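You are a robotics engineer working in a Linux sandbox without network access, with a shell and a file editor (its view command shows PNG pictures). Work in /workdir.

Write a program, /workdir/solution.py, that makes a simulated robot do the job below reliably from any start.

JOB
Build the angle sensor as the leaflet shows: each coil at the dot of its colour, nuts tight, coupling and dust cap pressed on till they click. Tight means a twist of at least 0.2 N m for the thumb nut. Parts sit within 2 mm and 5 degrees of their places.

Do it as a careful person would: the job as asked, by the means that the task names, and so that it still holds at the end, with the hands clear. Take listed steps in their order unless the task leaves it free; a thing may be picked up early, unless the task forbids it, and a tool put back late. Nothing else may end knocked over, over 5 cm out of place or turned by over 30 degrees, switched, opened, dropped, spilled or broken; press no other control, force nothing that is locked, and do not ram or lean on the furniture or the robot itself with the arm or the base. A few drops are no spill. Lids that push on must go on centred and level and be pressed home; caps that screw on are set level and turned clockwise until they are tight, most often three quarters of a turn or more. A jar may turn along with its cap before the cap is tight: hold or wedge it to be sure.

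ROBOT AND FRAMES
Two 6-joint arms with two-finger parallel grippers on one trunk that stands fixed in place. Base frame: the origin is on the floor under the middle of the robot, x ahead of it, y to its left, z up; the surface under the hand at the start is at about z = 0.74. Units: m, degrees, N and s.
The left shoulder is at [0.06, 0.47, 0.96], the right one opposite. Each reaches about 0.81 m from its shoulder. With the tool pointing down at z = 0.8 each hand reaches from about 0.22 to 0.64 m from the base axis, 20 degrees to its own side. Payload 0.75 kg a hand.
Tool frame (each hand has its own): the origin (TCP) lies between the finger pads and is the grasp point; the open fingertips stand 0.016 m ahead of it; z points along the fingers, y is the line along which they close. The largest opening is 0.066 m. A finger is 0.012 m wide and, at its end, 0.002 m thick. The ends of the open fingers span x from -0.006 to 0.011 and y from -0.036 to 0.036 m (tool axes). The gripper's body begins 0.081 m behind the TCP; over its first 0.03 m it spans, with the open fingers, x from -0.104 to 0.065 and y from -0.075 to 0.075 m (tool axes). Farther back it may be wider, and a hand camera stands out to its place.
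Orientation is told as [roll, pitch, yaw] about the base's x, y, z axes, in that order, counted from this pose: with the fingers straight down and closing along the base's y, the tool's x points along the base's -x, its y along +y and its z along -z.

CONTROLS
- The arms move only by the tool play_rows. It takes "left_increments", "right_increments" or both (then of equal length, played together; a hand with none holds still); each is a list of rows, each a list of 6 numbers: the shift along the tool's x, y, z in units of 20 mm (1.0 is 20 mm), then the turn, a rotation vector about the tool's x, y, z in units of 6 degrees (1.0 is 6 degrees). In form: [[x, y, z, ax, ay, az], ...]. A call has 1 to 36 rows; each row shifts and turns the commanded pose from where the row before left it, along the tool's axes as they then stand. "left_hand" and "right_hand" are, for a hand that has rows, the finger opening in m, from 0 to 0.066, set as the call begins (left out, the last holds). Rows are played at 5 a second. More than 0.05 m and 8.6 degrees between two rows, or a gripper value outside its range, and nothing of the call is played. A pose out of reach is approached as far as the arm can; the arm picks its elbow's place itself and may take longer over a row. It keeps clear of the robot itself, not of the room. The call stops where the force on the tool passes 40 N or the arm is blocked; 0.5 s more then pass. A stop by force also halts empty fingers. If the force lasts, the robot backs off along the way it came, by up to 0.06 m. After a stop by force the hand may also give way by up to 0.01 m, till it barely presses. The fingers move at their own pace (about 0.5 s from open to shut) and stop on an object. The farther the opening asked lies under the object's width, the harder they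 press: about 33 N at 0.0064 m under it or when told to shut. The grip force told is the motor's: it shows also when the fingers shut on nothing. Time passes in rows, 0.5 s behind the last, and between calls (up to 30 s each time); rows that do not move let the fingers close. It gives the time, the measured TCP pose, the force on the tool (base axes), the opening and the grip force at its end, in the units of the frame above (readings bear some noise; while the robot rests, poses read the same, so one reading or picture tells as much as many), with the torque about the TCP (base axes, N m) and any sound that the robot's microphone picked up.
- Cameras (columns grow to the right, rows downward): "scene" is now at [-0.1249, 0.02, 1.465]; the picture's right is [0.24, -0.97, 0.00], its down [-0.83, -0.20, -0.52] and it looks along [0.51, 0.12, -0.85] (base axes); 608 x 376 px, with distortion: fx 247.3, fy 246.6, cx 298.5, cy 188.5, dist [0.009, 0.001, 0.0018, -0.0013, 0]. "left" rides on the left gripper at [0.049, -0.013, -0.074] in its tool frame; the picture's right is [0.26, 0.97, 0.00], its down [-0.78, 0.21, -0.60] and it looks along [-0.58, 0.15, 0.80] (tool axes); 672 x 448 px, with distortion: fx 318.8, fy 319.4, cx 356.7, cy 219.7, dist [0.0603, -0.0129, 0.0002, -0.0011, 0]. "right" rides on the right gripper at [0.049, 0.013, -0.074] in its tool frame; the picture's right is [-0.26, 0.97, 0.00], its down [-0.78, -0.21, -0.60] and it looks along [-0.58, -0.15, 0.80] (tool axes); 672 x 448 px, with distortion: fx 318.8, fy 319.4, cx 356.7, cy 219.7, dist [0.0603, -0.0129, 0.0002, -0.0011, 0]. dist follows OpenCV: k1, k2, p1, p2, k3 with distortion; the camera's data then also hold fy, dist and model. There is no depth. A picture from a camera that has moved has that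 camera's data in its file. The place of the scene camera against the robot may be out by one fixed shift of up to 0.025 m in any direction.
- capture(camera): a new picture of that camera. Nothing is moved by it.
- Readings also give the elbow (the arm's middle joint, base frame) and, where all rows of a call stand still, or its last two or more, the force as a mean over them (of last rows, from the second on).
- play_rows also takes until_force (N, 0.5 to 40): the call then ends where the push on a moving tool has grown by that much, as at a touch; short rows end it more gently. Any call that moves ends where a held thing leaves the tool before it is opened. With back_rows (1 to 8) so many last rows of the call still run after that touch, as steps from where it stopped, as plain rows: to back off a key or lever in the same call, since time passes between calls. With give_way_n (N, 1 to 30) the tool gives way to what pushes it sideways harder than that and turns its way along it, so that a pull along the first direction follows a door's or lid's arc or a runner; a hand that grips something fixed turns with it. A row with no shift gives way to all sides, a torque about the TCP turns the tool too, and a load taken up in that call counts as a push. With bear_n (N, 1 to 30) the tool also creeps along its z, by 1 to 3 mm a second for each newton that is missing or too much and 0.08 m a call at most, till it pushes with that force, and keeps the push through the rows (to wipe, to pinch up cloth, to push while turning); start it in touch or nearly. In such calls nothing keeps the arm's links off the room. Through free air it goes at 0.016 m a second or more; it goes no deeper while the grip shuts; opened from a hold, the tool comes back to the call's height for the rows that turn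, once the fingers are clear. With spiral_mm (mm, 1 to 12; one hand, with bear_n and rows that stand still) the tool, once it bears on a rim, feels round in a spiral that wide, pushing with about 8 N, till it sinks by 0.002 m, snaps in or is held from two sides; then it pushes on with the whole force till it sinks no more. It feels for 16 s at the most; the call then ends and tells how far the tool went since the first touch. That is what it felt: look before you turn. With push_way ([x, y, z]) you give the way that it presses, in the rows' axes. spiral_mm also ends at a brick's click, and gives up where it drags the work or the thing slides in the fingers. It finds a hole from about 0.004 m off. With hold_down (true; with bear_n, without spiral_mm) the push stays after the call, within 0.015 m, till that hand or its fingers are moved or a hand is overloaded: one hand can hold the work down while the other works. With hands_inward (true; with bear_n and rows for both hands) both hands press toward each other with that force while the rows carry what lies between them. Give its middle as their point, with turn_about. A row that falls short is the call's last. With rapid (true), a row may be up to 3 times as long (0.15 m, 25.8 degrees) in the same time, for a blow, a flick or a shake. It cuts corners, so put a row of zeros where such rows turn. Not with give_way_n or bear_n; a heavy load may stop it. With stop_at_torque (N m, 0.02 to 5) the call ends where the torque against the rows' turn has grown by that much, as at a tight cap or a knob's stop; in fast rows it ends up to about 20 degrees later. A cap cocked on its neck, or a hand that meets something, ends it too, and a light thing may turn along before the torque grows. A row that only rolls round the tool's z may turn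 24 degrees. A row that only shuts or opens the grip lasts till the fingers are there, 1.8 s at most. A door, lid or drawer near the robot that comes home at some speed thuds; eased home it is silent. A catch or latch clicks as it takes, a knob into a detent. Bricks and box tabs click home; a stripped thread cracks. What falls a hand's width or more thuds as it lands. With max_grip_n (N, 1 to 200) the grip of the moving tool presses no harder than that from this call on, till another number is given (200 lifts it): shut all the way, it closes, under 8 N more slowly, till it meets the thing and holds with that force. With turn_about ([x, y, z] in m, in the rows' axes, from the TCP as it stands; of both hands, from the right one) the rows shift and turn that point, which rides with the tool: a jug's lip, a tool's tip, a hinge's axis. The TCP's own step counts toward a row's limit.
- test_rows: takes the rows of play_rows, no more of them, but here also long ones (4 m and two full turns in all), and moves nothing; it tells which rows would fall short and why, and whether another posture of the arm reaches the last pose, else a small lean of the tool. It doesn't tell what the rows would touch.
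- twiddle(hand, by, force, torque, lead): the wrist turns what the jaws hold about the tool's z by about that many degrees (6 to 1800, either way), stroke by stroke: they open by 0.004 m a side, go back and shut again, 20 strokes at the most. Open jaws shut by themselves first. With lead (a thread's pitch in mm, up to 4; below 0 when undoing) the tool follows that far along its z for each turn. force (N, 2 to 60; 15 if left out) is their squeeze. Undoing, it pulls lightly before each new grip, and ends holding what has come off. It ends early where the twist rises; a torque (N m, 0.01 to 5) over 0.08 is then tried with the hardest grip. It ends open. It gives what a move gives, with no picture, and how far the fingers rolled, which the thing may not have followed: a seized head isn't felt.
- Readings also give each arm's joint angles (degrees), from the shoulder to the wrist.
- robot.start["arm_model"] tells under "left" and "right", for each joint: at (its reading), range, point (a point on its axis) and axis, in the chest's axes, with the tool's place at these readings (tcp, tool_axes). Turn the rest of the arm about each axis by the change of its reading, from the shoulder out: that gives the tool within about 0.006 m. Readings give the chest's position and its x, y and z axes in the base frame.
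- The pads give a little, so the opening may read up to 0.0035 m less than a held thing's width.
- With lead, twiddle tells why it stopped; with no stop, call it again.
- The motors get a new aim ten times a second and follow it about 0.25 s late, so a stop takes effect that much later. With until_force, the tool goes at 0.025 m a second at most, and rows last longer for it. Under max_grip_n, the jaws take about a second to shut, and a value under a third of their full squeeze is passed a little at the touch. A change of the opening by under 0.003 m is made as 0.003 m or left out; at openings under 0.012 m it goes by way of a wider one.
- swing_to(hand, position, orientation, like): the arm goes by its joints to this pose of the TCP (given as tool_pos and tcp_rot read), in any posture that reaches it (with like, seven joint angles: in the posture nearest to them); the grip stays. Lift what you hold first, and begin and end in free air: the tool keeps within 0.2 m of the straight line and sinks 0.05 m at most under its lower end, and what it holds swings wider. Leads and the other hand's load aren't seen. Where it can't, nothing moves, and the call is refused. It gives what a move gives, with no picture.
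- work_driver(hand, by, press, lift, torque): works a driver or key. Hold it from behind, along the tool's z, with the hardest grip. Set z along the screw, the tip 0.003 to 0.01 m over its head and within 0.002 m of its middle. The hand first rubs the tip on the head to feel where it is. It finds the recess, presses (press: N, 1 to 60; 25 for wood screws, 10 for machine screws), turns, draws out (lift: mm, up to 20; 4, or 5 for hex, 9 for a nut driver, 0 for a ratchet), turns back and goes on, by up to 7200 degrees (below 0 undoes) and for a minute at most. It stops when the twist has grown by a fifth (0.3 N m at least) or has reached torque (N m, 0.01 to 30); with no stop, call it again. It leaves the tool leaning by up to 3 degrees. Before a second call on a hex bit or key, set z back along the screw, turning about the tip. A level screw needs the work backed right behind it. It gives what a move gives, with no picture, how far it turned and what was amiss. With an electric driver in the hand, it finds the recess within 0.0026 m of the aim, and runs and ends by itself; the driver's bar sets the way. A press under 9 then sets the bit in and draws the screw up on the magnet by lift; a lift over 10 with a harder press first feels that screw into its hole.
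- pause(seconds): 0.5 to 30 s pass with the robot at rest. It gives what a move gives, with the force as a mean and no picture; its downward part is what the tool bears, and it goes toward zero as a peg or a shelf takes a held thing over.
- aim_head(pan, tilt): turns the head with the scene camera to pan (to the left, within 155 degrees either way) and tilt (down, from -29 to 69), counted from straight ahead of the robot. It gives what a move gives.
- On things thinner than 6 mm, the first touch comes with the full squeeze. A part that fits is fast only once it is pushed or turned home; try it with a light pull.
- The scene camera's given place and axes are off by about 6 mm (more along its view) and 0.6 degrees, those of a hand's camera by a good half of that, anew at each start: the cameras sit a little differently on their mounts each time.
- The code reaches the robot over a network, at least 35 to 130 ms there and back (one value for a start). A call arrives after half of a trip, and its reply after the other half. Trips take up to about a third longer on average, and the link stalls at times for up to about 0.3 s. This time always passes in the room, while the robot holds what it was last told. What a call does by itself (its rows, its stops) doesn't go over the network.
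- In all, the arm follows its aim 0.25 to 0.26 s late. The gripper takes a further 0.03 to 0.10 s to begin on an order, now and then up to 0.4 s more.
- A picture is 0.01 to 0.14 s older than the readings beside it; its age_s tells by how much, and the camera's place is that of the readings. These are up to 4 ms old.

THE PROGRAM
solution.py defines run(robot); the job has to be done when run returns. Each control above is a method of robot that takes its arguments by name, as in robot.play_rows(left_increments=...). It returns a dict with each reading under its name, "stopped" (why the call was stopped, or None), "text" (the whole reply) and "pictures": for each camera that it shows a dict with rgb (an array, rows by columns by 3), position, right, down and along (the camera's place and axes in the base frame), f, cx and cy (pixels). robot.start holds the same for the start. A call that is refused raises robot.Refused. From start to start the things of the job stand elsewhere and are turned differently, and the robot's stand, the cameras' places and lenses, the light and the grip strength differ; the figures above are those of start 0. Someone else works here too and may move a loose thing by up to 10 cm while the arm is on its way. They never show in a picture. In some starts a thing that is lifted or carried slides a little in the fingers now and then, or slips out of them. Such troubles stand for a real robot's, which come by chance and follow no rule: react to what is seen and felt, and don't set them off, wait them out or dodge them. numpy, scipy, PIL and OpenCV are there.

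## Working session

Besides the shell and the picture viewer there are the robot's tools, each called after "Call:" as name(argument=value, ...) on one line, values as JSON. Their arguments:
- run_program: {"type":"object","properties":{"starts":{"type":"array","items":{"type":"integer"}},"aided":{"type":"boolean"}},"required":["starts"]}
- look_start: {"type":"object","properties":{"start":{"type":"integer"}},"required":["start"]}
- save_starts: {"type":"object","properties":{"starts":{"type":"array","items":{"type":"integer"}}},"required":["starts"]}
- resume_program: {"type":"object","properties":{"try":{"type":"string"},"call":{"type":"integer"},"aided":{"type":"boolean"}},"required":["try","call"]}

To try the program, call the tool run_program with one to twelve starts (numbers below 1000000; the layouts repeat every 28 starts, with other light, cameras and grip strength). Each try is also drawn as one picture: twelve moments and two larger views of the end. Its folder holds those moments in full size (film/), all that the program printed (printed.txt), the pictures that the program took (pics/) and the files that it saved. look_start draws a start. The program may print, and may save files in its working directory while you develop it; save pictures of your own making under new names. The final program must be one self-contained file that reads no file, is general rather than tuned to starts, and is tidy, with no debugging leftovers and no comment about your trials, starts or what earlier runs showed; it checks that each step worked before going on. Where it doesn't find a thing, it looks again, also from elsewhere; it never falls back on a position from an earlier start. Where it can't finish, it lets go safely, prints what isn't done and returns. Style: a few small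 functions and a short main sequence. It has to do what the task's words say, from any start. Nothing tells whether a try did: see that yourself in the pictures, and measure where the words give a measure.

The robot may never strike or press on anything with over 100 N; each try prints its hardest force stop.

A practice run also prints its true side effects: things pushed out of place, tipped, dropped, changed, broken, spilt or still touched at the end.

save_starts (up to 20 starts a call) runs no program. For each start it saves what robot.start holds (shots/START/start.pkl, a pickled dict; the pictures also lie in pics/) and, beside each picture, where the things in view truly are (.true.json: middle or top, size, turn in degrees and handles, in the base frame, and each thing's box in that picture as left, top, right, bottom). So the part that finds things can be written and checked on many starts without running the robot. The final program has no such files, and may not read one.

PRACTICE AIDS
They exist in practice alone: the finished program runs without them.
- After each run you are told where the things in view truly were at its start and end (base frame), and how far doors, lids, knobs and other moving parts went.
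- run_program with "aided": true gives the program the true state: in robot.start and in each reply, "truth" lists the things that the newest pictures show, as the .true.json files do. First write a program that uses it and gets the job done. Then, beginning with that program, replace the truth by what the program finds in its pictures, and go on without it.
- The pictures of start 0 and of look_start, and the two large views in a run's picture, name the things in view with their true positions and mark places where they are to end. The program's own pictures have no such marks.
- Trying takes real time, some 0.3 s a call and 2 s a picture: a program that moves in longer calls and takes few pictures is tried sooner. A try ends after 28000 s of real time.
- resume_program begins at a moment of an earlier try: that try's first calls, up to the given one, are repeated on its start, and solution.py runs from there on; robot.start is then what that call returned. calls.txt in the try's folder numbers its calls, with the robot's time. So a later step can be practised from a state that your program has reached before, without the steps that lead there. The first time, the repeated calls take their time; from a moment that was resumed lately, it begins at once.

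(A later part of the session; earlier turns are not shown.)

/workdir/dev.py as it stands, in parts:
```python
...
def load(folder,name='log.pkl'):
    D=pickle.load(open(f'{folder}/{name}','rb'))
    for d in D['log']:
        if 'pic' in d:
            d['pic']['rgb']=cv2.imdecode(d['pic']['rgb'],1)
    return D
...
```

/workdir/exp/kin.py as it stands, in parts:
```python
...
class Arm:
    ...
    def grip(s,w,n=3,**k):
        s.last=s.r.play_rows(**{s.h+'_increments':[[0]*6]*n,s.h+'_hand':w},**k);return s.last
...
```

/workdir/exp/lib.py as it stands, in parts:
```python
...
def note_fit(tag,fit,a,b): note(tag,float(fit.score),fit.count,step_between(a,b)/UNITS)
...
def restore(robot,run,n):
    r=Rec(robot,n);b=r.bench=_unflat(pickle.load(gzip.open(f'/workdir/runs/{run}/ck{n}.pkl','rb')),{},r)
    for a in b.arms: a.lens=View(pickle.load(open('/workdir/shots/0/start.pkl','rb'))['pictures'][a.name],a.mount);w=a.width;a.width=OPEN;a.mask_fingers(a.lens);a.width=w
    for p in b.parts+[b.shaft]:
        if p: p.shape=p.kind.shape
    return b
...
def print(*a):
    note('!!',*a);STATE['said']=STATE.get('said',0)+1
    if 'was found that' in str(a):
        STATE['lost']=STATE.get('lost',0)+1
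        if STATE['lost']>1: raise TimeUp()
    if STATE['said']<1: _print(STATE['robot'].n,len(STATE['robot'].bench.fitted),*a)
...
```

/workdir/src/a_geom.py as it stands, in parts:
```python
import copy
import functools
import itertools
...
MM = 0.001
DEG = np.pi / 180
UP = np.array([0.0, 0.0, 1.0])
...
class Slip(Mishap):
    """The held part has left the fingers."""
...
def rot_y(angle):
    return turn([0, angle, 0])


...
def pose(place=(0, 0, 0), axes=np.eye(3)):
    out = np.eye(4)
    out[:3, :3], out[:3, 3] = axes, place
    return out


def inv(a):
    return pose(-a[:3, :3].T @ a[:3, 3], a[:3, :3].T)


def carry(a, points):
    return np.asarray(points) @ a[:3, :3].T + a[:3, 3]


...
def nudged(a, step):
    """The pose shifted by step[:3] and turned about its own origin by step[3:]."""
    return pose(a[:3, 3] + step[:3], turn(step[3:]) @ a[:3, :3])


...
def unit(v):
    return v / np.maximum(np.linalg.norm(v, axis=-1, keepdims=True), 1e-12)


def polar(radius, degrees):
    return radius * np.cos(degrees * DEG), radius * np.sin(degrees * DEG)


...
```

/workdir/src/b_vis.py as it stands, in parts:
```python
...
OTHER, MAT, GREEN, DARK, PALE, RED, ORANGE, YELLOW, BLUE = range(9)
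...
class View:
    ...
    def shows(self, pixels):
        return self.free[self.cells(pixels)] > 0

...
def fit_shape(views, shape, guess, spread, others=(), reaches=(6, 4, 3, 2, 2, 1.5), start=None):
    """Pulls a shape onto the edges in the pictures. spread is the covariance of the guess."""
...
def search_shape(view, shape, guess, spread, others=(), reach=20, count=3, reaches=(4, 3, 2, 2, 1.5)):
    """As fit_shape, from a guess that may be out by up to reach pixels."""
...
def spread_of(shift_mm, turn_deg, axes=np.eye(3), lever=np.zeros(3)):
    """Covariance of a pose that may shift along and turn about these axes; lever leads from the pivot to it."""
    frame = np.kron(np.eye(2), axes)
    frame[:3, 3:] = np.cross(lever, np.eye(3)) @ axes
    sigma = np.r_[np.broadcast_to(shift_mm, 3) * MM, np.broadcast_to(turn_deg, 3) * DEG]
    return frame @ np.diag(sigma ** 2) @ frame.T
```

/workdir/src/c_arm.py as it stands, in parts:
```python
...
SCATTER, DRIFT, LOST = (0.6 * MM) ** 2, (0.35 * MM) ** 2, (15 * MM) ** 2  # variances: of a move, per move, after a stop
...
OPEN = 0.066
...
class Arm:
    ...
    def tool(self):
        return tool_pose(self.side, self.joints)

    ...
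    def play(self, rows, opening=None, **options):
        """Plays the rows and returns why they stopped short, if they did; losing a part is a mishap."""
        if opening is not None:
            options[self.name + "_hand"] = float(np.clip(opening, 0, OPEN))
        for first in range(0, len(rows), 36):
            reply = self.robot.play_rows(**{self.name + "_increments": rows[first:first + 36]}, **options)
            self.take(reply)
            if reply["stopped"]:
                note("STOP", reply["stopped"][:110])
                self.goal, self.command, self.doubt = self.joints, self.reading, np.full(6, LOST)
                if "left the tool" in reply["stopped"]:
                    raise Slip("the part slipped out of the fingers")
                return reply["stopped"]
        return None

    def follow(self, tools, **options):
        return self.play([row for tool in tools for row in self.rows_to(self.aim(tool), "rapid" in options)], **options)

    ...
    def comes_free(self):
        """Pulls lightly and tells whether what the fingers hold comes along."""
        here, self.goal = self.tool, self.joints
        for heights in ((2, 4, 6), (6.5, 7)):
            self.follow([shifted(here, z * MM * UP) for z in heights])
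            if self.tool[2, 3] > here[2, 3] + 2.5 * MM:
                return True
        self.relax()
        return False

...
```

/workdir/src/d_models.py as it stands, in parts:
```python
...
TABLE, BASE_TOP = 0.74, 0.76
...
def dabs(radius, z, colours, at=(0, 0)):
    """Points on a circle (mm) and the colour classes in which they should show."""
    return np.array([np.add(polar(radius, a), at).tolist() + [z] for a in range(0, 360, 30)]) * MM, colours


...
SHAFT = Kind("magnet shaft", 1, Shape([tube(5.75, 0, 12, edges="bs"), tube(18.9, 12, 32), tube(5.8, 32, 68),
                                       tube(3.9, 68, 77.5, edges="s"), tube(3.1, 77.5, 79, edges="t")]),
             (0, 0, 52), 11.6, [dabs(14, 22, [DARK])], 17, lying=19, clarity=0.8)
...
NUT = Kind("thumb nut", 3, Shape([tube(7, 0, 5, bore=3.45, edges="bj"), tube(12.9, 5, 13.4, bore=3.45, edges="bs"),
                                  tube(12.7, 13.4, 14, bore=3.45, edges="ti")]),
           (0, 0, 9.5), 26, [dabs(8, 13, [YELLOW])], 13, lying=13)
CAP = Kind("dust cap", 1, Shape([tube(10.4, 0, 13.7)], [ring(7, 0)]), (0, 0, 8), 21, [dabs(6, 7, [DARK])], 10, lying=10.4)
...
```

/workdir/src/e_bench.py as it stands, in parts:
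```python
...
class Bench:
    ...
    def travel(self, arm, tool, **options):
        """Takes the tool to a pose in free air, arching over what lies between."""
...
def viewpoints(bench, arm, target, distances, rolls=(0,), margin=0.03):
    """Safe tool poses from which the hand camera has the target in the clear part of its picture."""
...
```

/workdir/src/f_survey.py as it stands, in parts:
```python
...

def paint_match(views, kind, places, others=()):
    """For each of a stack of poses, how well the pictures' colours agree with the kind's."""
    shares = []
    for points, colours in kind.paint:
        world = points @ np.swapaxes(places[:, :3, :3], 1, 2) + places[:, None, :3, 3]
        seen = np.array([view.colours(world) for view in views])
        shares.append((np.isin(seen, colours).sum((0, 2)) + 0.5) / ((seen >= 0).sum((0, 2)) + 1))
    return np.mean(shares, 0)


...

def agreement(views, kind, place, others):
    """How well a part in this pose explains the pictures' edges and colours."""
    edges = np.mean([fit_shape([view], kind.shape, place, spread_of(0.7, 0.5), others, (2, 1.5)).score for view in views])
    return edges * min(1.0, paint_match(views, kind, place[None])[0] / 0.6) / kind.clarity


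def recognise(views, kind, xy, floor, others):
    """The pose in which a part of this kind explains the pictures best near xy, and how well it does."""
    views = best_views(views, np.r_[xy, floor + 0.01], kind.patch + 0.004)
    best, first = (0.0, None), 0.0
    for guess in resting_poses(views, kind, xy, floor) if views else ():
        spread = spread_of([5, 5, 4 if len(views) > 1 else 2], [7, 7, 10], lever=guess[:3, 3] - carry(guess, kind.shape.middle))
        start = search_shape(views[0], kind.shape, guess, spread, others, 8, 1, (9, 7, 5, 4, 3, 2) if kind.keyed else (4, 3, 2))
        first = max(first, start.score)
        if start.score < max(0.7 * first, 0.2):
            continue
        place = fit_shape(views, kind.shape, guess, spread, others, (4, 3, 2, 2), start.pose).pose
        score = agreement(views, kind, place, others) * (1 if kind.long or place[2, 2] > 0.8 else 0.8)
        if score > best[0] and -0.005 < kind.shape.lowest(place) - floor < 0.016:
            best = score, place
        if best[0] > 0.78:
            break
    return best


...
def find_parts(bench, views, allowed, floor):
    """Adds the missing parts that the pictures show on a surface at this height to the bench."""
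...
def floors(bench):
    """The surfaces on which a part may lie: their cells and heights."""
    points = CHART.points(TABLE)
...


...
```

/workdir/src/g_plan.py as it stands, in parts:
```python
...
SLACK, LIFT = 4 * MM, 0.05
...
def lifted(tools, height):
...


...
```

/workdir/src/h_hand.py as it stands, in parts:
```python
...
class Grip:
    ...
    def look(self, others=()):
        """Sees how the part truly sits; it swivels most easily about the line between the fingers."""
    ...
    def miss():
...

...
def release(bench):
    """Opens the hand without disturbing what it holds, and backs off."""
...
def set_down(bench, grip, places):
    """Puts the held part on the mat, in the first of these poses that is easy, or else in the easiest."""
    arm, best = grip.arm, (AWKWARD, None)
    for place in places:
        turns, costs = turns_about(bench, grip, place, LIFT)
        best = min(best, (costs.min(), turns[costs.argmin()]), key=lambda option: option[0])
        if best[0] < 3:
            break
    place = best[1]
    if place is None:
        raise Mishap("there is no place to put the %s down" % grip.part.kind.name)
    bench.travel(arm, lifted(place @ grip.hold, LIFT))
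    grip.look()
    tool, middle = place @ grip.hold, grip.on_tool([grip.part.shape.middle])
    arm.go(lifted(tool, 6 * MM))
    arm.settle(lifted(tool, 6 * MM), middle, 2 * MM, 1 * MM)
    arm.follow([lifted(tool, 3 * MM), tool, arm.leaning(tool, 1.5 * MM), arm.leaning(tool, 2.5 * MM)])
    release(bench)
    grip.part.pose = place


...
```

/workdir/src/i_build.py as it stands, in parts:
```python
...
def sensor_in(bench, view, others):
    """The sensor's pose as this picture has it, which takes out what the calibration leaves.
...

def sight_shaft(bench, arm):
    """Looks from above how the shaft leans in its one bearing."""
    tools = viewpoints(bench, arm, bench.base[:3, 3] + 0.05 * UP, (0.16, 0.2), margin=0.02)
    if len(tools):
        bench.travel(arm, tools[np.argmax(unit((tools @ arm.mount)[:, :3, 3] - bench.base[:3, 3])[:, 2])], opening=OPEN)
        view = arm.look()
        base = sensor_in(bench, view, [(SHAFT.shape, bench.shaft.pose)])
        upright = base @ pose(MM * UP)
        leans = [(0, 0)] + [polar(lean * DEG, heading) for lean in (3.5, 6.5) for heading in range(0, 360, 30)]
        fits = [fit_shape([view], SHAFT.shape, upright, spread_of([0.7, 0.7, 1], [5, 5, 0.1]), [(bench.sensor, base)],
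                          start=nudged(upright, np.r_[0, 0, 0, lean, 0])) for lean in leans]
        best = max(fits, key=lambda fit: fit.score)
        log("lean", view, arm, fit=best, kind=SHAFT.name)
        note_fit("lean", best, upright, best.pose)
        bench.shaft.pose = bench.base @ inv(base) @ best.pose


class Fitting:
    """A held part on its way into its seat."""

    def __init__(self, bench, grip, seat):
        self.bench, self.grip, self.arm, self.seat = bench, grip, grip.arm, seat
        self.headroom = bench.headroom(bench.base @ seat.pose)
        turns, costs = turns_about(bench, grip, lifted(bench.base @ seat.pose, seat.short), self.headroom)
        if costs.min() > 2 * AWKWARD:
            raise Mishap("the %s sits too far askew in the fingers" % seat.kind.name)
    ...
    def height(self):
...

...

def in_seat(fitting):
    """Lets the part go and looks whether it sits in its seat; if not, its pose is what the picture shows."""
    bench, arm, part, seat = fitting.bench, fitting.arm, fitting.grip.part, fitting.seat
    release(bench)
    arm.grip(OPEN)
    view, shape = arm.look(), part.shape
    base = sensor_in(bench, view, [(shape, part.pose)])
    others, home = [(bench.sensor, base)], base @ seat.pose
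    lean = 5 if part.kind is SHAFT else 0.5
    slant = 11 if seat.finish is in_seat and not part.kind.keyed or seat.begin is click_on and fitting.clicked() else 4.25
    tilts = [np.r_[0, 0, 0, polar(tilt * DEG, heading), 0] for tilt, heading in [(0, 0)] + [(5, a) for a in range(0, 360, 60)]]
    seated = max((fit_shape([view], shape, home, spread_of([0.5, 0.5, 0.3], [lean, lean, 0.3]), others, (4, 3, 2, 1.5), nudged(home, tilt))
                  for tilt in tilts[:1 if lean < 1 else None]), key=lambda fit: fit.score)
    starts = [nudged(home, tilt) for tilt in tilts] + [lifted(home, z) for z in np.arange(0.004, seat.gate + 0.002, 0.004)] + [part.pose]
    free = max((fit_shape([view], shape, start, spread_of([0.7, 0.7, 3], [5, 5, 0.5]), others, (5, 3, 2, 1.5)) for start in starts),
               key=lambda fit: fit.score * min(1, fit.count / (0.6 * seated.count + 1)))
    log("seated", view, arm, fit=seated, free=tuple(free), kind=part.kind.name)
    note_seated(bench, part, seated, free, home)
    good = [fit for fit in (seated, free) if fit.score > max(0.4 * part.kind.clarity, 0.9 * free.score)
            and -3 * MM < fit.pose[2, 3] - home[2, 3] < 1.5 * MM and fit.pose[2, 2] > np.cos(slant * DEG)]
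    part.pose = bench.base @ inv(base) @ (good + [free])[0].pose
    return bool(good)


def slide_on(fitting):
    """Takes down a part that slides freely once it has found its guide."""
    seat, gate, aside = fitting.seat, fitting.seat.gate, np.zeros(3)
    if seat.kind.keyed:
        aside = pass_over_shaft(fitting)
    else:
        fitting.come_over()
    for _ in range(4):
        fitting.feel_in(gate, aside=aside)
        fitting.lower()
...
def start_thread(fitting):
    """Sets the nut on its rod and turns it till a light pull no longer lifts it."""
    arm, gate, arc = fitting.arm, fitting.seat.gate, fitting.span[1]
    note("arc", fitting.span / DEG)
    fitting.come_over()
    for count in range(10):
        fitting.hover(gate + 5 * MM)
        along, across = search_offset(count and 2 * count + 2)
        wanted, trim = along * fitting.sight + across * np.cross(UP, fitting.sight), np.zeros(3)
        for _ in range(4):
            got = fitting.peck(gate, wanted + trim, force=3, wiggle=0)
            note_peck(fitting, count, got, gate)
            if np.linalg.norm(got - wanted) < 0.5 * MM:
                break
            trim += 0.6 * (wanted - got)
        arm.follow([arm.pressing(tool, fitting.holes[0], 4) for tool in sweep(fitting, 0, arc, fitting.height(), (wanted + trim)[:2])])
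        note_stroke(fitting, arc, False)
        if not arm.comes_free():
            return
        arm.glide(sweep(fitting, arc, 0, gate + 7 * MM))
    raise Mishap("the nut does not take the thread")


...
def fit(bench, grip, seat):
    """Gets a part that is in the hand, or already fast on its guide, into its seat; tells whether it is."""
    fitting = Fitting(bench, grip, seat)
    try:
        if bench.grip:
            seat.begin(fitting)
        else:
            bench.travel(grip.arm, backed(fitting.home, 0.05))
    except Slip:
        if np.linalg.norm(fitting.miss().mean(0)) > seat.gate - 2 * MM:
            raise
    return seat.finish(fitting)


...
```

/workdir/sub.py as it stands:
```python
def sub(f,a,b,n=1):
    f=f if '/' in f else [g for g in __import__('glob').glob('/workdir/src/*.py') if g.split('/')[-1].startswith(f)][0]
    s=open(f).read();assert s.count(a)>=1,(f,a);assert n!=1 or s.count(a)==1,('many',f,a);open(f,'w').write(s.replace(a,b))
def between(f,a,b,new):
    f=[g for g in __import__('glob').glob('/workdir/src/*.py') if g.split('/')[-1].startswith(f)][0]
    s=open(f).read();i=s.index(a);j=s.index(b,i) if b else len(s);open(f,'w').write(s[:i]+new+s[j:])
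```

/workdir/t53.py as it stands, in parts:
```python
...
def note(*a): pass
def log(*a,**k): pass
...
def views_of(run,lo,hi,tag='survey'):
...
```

View /workdir/v/a.png

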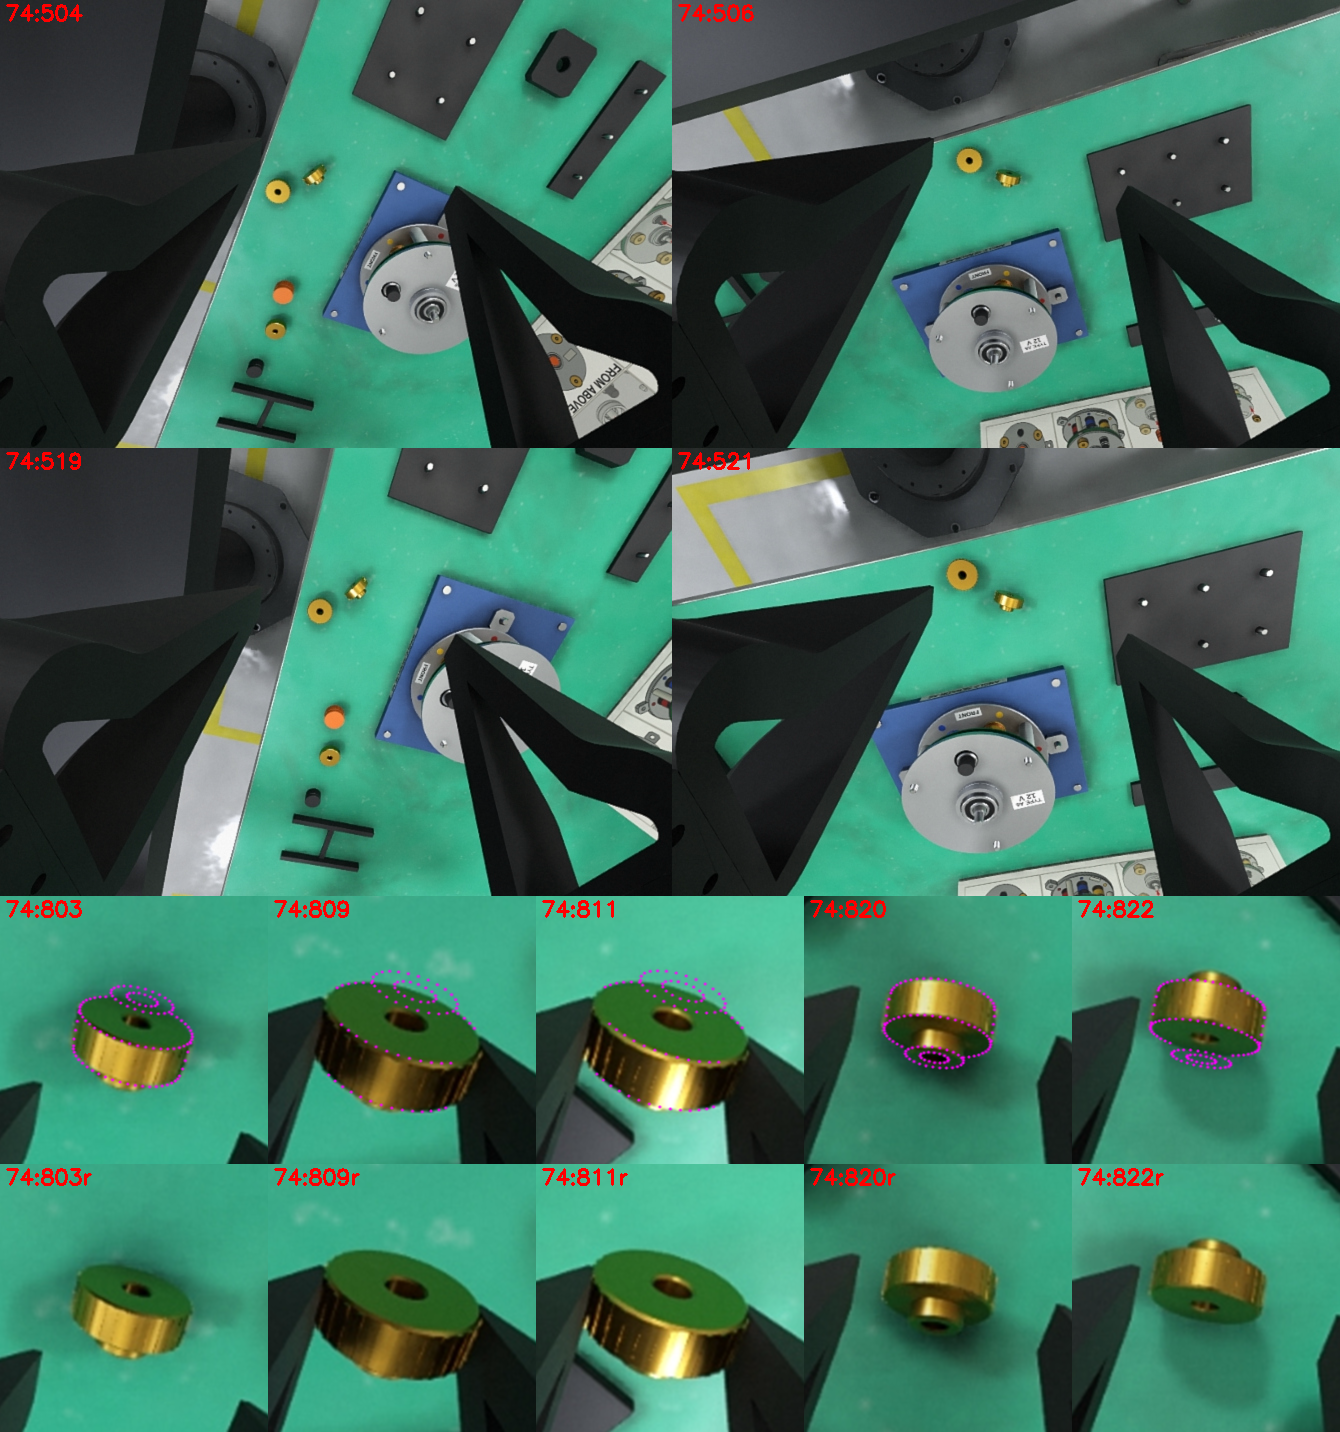

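```bash
cd /workdir && cat > ed.py <<'E'
from sub import *
# pulls, short rows, blind set-down, second look
sub('c','''            if self.tool[2, 3] > here[2, 3] + 2.5 * MM:
                return True''','''            if self.tool[2, 3] - here[2, 3] > max(2.5, 1.2 - 0.4 * self.load) * MM:
                return True''')
sub('c','''"""Pulls lightly and tells whether what the fingers hold comes along."""''','''"""Pulls lightly and tells whether what the fingers hold comes along, and does so with little force."""''')
sub('c','''            if reply["stopped"]:
                note("STOP", reply["stopped"][:110])
                self.goal, self.command, self.doubt = self.joints, self.reading, np.full(6, LOST)
                if "left the tool" in reply["stopped"]:
                    raise Slip("the part slipped out of the fingers")
                return reply["stopped"]''','''            stopped = reply["stopped"] or next((key for key in reply if "out of reach" in key), None)
            if stopped:
                note("STOP", stopped[:110])
                self.goal, self.command, self.doubt = self.joints, self.reading, np.full(6, LOST)
                if "left the tool" in stopped:
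                    raise Slip("the part slipped out of the fingers")
                return stopped''')
sub('i','''            trim += 0.6 * (wanted - got)
        arm.follow(''','''            trim += 0.6 * np.clip(wanted - got, -3 * MM, 3 * MM)
        if fitting.height() < gate - 4 * MM:
            continue
        arm.follow(''')
sub('h','''    bench.travel(arm, lifted(place @ grip.hold, LIFT))
    grip.look()
''','''    bench.travel(arm, lifted(place @ grip.hold, LIFT))
    with contextlib.suppress(Mishap):
        grip.look()
''')
sub('a','import copy\n','import contextlib\nimport copy\n')
between('i','def sight_shaft(bench, arm):','class Fitting','''def look_down(bench, arm, target, steepness):
    """A picture of a point on the sensor from well above it; steepness is the sine of the sight line's slope."""
    tools = viewpoints(bench, arm, target, (0.16, 0.2), margin=0.02)
    if len(tools):
        slopes = unit((tools @ arm.mount)[:, :3, 3] - target)[:, 2]
        bench.travel(arm, tools[np.argmin(abs(slopes - steepness))], opening=OPEN)
    return arm.look()


def sight_shaft(bench, arm):
    """Looks from above how the shaft leans in its one bearing."""
    view = look_down(bench, arm, bench.base[:3, 3] + 0.05 * UP, 1.0)
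    base = sensor_in(bench, view, [(SHAFT.shape, bench.shaft.pose)])
    upright = base @ pose(MM * UP)
    leans = [(0, 0)] + [polar(lean * DEG, heading) for lean in (3.5, 6.5) for heading in range(0, 360, 30)]
    fits = [fit_shape([view], SHAFT.shape, upright, spread_of([0.7, 0.7, 1], [5, 5, 0.1]), [(bench.sensor, base)],
                      start=nudged(upright, np.r_[0, 0, 0, lean, 0])) for lean in leans]
    best = max(fits, key=lambda fit: fit.score)
    log("lean", view, arm, fit=best, kind=SHAFT.name)
    note_fit("lean", best, upright, best.pose)
    bench.shaft.pose = bench.base @ inv(base) @ best.pose


''')
sub('i','''def in_seat(fitting):
    """Lets the part go and looks whether it sits in its seat; if not, its pose is what the picture shows."""
    bench, arm, part, seat = fitting.bench, fitting.arm, fitting.grip.part, fitting.seat
    release(bench)
    arm.grip(OPEN)
    view, shape = arm.look(), part.shape
''','''def shows_seated(fitting, view):
    """Whether the picture shows the part in its seat; either way, its pose becomes what the picture shows."""
    bench, part, seat, shape = fitting.bench, fitting.grip.part, fitting.seat, fitting.seat.kind.shape
''')
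sub('i','log("seated", view, arm,','log("seated", view, fitting.arm,')
sub('i','''    good = [fit for fit in (seated, free) if fit.score > max(0.4 * part.kind.clarity, 0.9 * free.score)
''','''    good = [fit for fit in (seated, free) if fit.score > max(0.4 * part.kind.clarity, 0.9 * free.score) and fit.count > 25
''')
sub('i','''    return bool(good)

''','''    return bool(good)


def in_seat(fitting):
    """Lets the part go and looks whether it sits in its seat; one that should have slid home gets a second look from elsewhere."""
    bench, arm, seat = fitting.bench, fitting.arm, fitting.seat
    release(bench)
    arm.grip(OPEN)
    middle = carry(bench.base @ seat.pose, seat.kind.shape.middle)
    return shows_seated(fitting, arm.look()) or seat.finish is in_seat and shows_seated(fitting, look_down(bench, arm, middle, 0.8))

''')
sub('i','''        if np.linalg.norm(fitting.miss().mean(0)) > seat.gate - 2 * MM:
            raise''','''        if np.linalg.norm(fitting.miss().mean(0)) > seat.gate + (0.012 if seat.finish is in_seat else -2 * MM):
            raise''')
sub('d','[dabs(8, 13, [YELLOW])]','[dabs(8, 10, [YELLOW]), dabs(8, 10, [YELLOW, ORANGE, GREEN])]')
sub('f','''    """How well a part in this pose explains the pictures' edges and colours."""
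    edges = np.mean([fit_shape([view], kind.shape, place, spread_of(0.7, 0.5), others, (2, 1.5)).score for view in views])
    return edges * min(1.0, paint_match(views, kind, place[None])[0] / 0.6) / kind.clarity''','''    """How well a part in this pose explains the pictures' edges and colours; a short part is likeliest upright."""
    edges = np.mean([fit_shape([view], kind.shape, place, spread_of(0.7, 0.5), others, (2, 1.5)).score for view in views])
    colours = min(1.0, paint_match(views, kind, place[None])[0] / 0.6)
    return edges * colours * (1 if kind.long or place[2, 2] > 0.8 or kind.flips and place[2, 2] < -0.8 else 0.8) / kind.clarity''')
sub('f','agreement(views, kind, place, others) * (1 if kind.long or place[2, 2] > 0.8 else 0.8)','agreement(views, kind, place, others)')
sub('f','def paint_match(views, kind, places, others=()):','def paint_match(views, kind, places):')
E
python ed.py; grep -h SEATED runs/05[037]*/notes.txt | awk '{print $4}' | sort -n | head -20 | tr '\n' ' '; cat > t68.py <<'E'
from t53 import *
run='057_start74'
def note_part(part,score): print('  found',part.kind.name,round(float(score),2),part.middle/MM,part.pose[:3,2])
for lo,hi in((501,508),(516,524),(709,755),(756,800),(823,830),(831,875)):
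    b=restore(R,run,708);b.parts=[p for p in b.parts if p.kind is not NUT];V=views_of(run,lo,hi)
    if lo<700: b.fitted=b.fitted[:14]
    print(lo,len(V),[(k.name,s) for k,s in b.doubted] if lo==501 else '')
    for allowed,floor in floors(b): find_parts(b,V,allowed,floor)
L=pickle.load(open(f'runs/{run}/log.pkl','rb'))
for n in(803,820,822):
    v=views_of(run,n,n,'loose')[0];P=[d for d in L['log'] if d['n']==n][0]['fit'][0]
    for Q in(P,P@pose([0,0,.019],rot_y(np.pi))):
        f=search_shape(v,NUT.shape,Q,spread_of(3,4));print(n,round(f.score,2),round(agreement([v],NUT,f.pose,[]),2),f.pose[:3,2],end=' | ')
    s,Q=recognise([v],NUT,carry(P,NUT.shape.middle)[:2],TABLE,[]);print(round(s,2),Q[:3,2])
E
python t68.py
```

```text
0 32 59 62 62 62 62 64 64 64 64 65 65 65 65 65 65 65 65 65 501 3 [('bearing', array([0.48, 0.09, 0.87])), ('thumb nut', array([0.33, 0.11, 0.81])), ('thumb nut', array([0.28, 0.08, 0.8 ]))]Traceback (most recent call last):
  File "/workdir/t68.py", line 8, in <module>
    for allowed,floor in floors(b): find_parts(b,V,allowed,floor)
                                    ~~~~~~~~~~^^^^^^^^^^^^^^^^^^^
  File "/workdir/src/f_survey.py", line 185, in find_parts
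    note_part(part, score)
    ^^^^^^^^^
NameError: name 'note_part' is not defined
```

```bash
cd /workdir && ls && wc -l src/*.py && cat t68.py && cat mk.sh && cat final.py
```

```text
both.sh
cams7.pkl
cams7b.pkl
dev.py
ed.py
exp
final.py
mk.sh
mont.py
nt.sh
pics
runs
shots
show.py
sm.sh
solution.py
src
src_old1
src_old2
src_old3
src_old4
start0
sub.py
t1.py
t10.py
t11.py
t12.py
t13.py
t14.py
t15.py
t16.py
t17.py
t18.py
t19.py
t2.py
t20.py
t21.py
t22.py
t23.py
t24.py
t25.py
t26.py
t27.py
t3.py
t30.py
t31.py
t32.py
t33.py
t34.py
t35.py
t36.py
t4.py
t40.py
t41.py
t42.py
t43.py
t44.py
t45.py
t46.py
t47.py
t48.py
t49.py
t5.py
t50.py
t51.py
t52.py
t53.py
t54.py
t55.py
t56.py
t57.py
t58.py
t59.py
t6.py
t60.py
t61.py
t62.py
t63.py
t64.py
t65.py
t66.py
t67.py
t68.py
t7.py
t8.py
t9.py
v
    85 src/a_geom.py
   269 src/b_vis.py
   239 src/c_arm.py
    73 src/d_models.py
   284 src/e_bench.py
   232 src/f_survey.py
   235 src/g_plan.py
   236 src/h_hand.py
   506 src/i_build.py
  2159 total
from t53 import *
run='057_start74'
def note_part(part,score): print('  found',part.kind.name,round(float(score),2),part.middle/MM,part.pose[:3,2])
for lo,hi in((501,508),(516,524),(709,755),(756,800),(823,830),(831,875)):
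    b=restore(R,run,708);b.parts=[p for p in b.parts if p.kind is not NUT];V=views_of(run,lo,hi)
    if lo<700: b.fitted=b.fitted[:14]
    print(lo,len(V),[(k.name,s) for k,s in b.doubted] if lo==501 else '')
    for allowed,floor in floors(b): find_parts(b,V,allowed,floor)
L=pickle.load(open(f'runs/{run}/log.pkl','rb'))
for n in(803,820,822):
    v=views_of(run,n,n,'loose')[0];P=[d for d in L['log'] if d['n']==n][0]['fit'][0]
    for Q in(P,P@pose([0,0,.019],rot_y(np.pi))):
        f=search_shape(v,NUT.shape,Q,spread_of(3,4));print(n,round(f.score,2),round(agreement([v],NUT,f.pose,[]),2),f.pose[:3,2],end=' | ')
    s,Q=recognise([v],NUT,carry(P,NUT.shape.middle)[:2],TABLE,[]);print(round(s,2),Q[:3,2])
#!/bin/bash
cd /workdir; cat src/*.py exp/lib.py $(for f in "$@"; do echo exp/$f.py; done) > solution.py; python -c "import ast;ast.parse(open('solution.py').read())"
import ast,glob,re
s=''.join(open(f).read() for f in sorted(glob.glob('/workdir/src/*.py')))
s=''.join(l for l in s.splitlines(True) if not re.match(r'\s+(log|note|note_\w+)\(',l))
ast.parse(s);open('/workdir/solution.py','w').write(s);print(len(s.splitlines()),'lines; longest',max(map(len,s.splitlines())))
```

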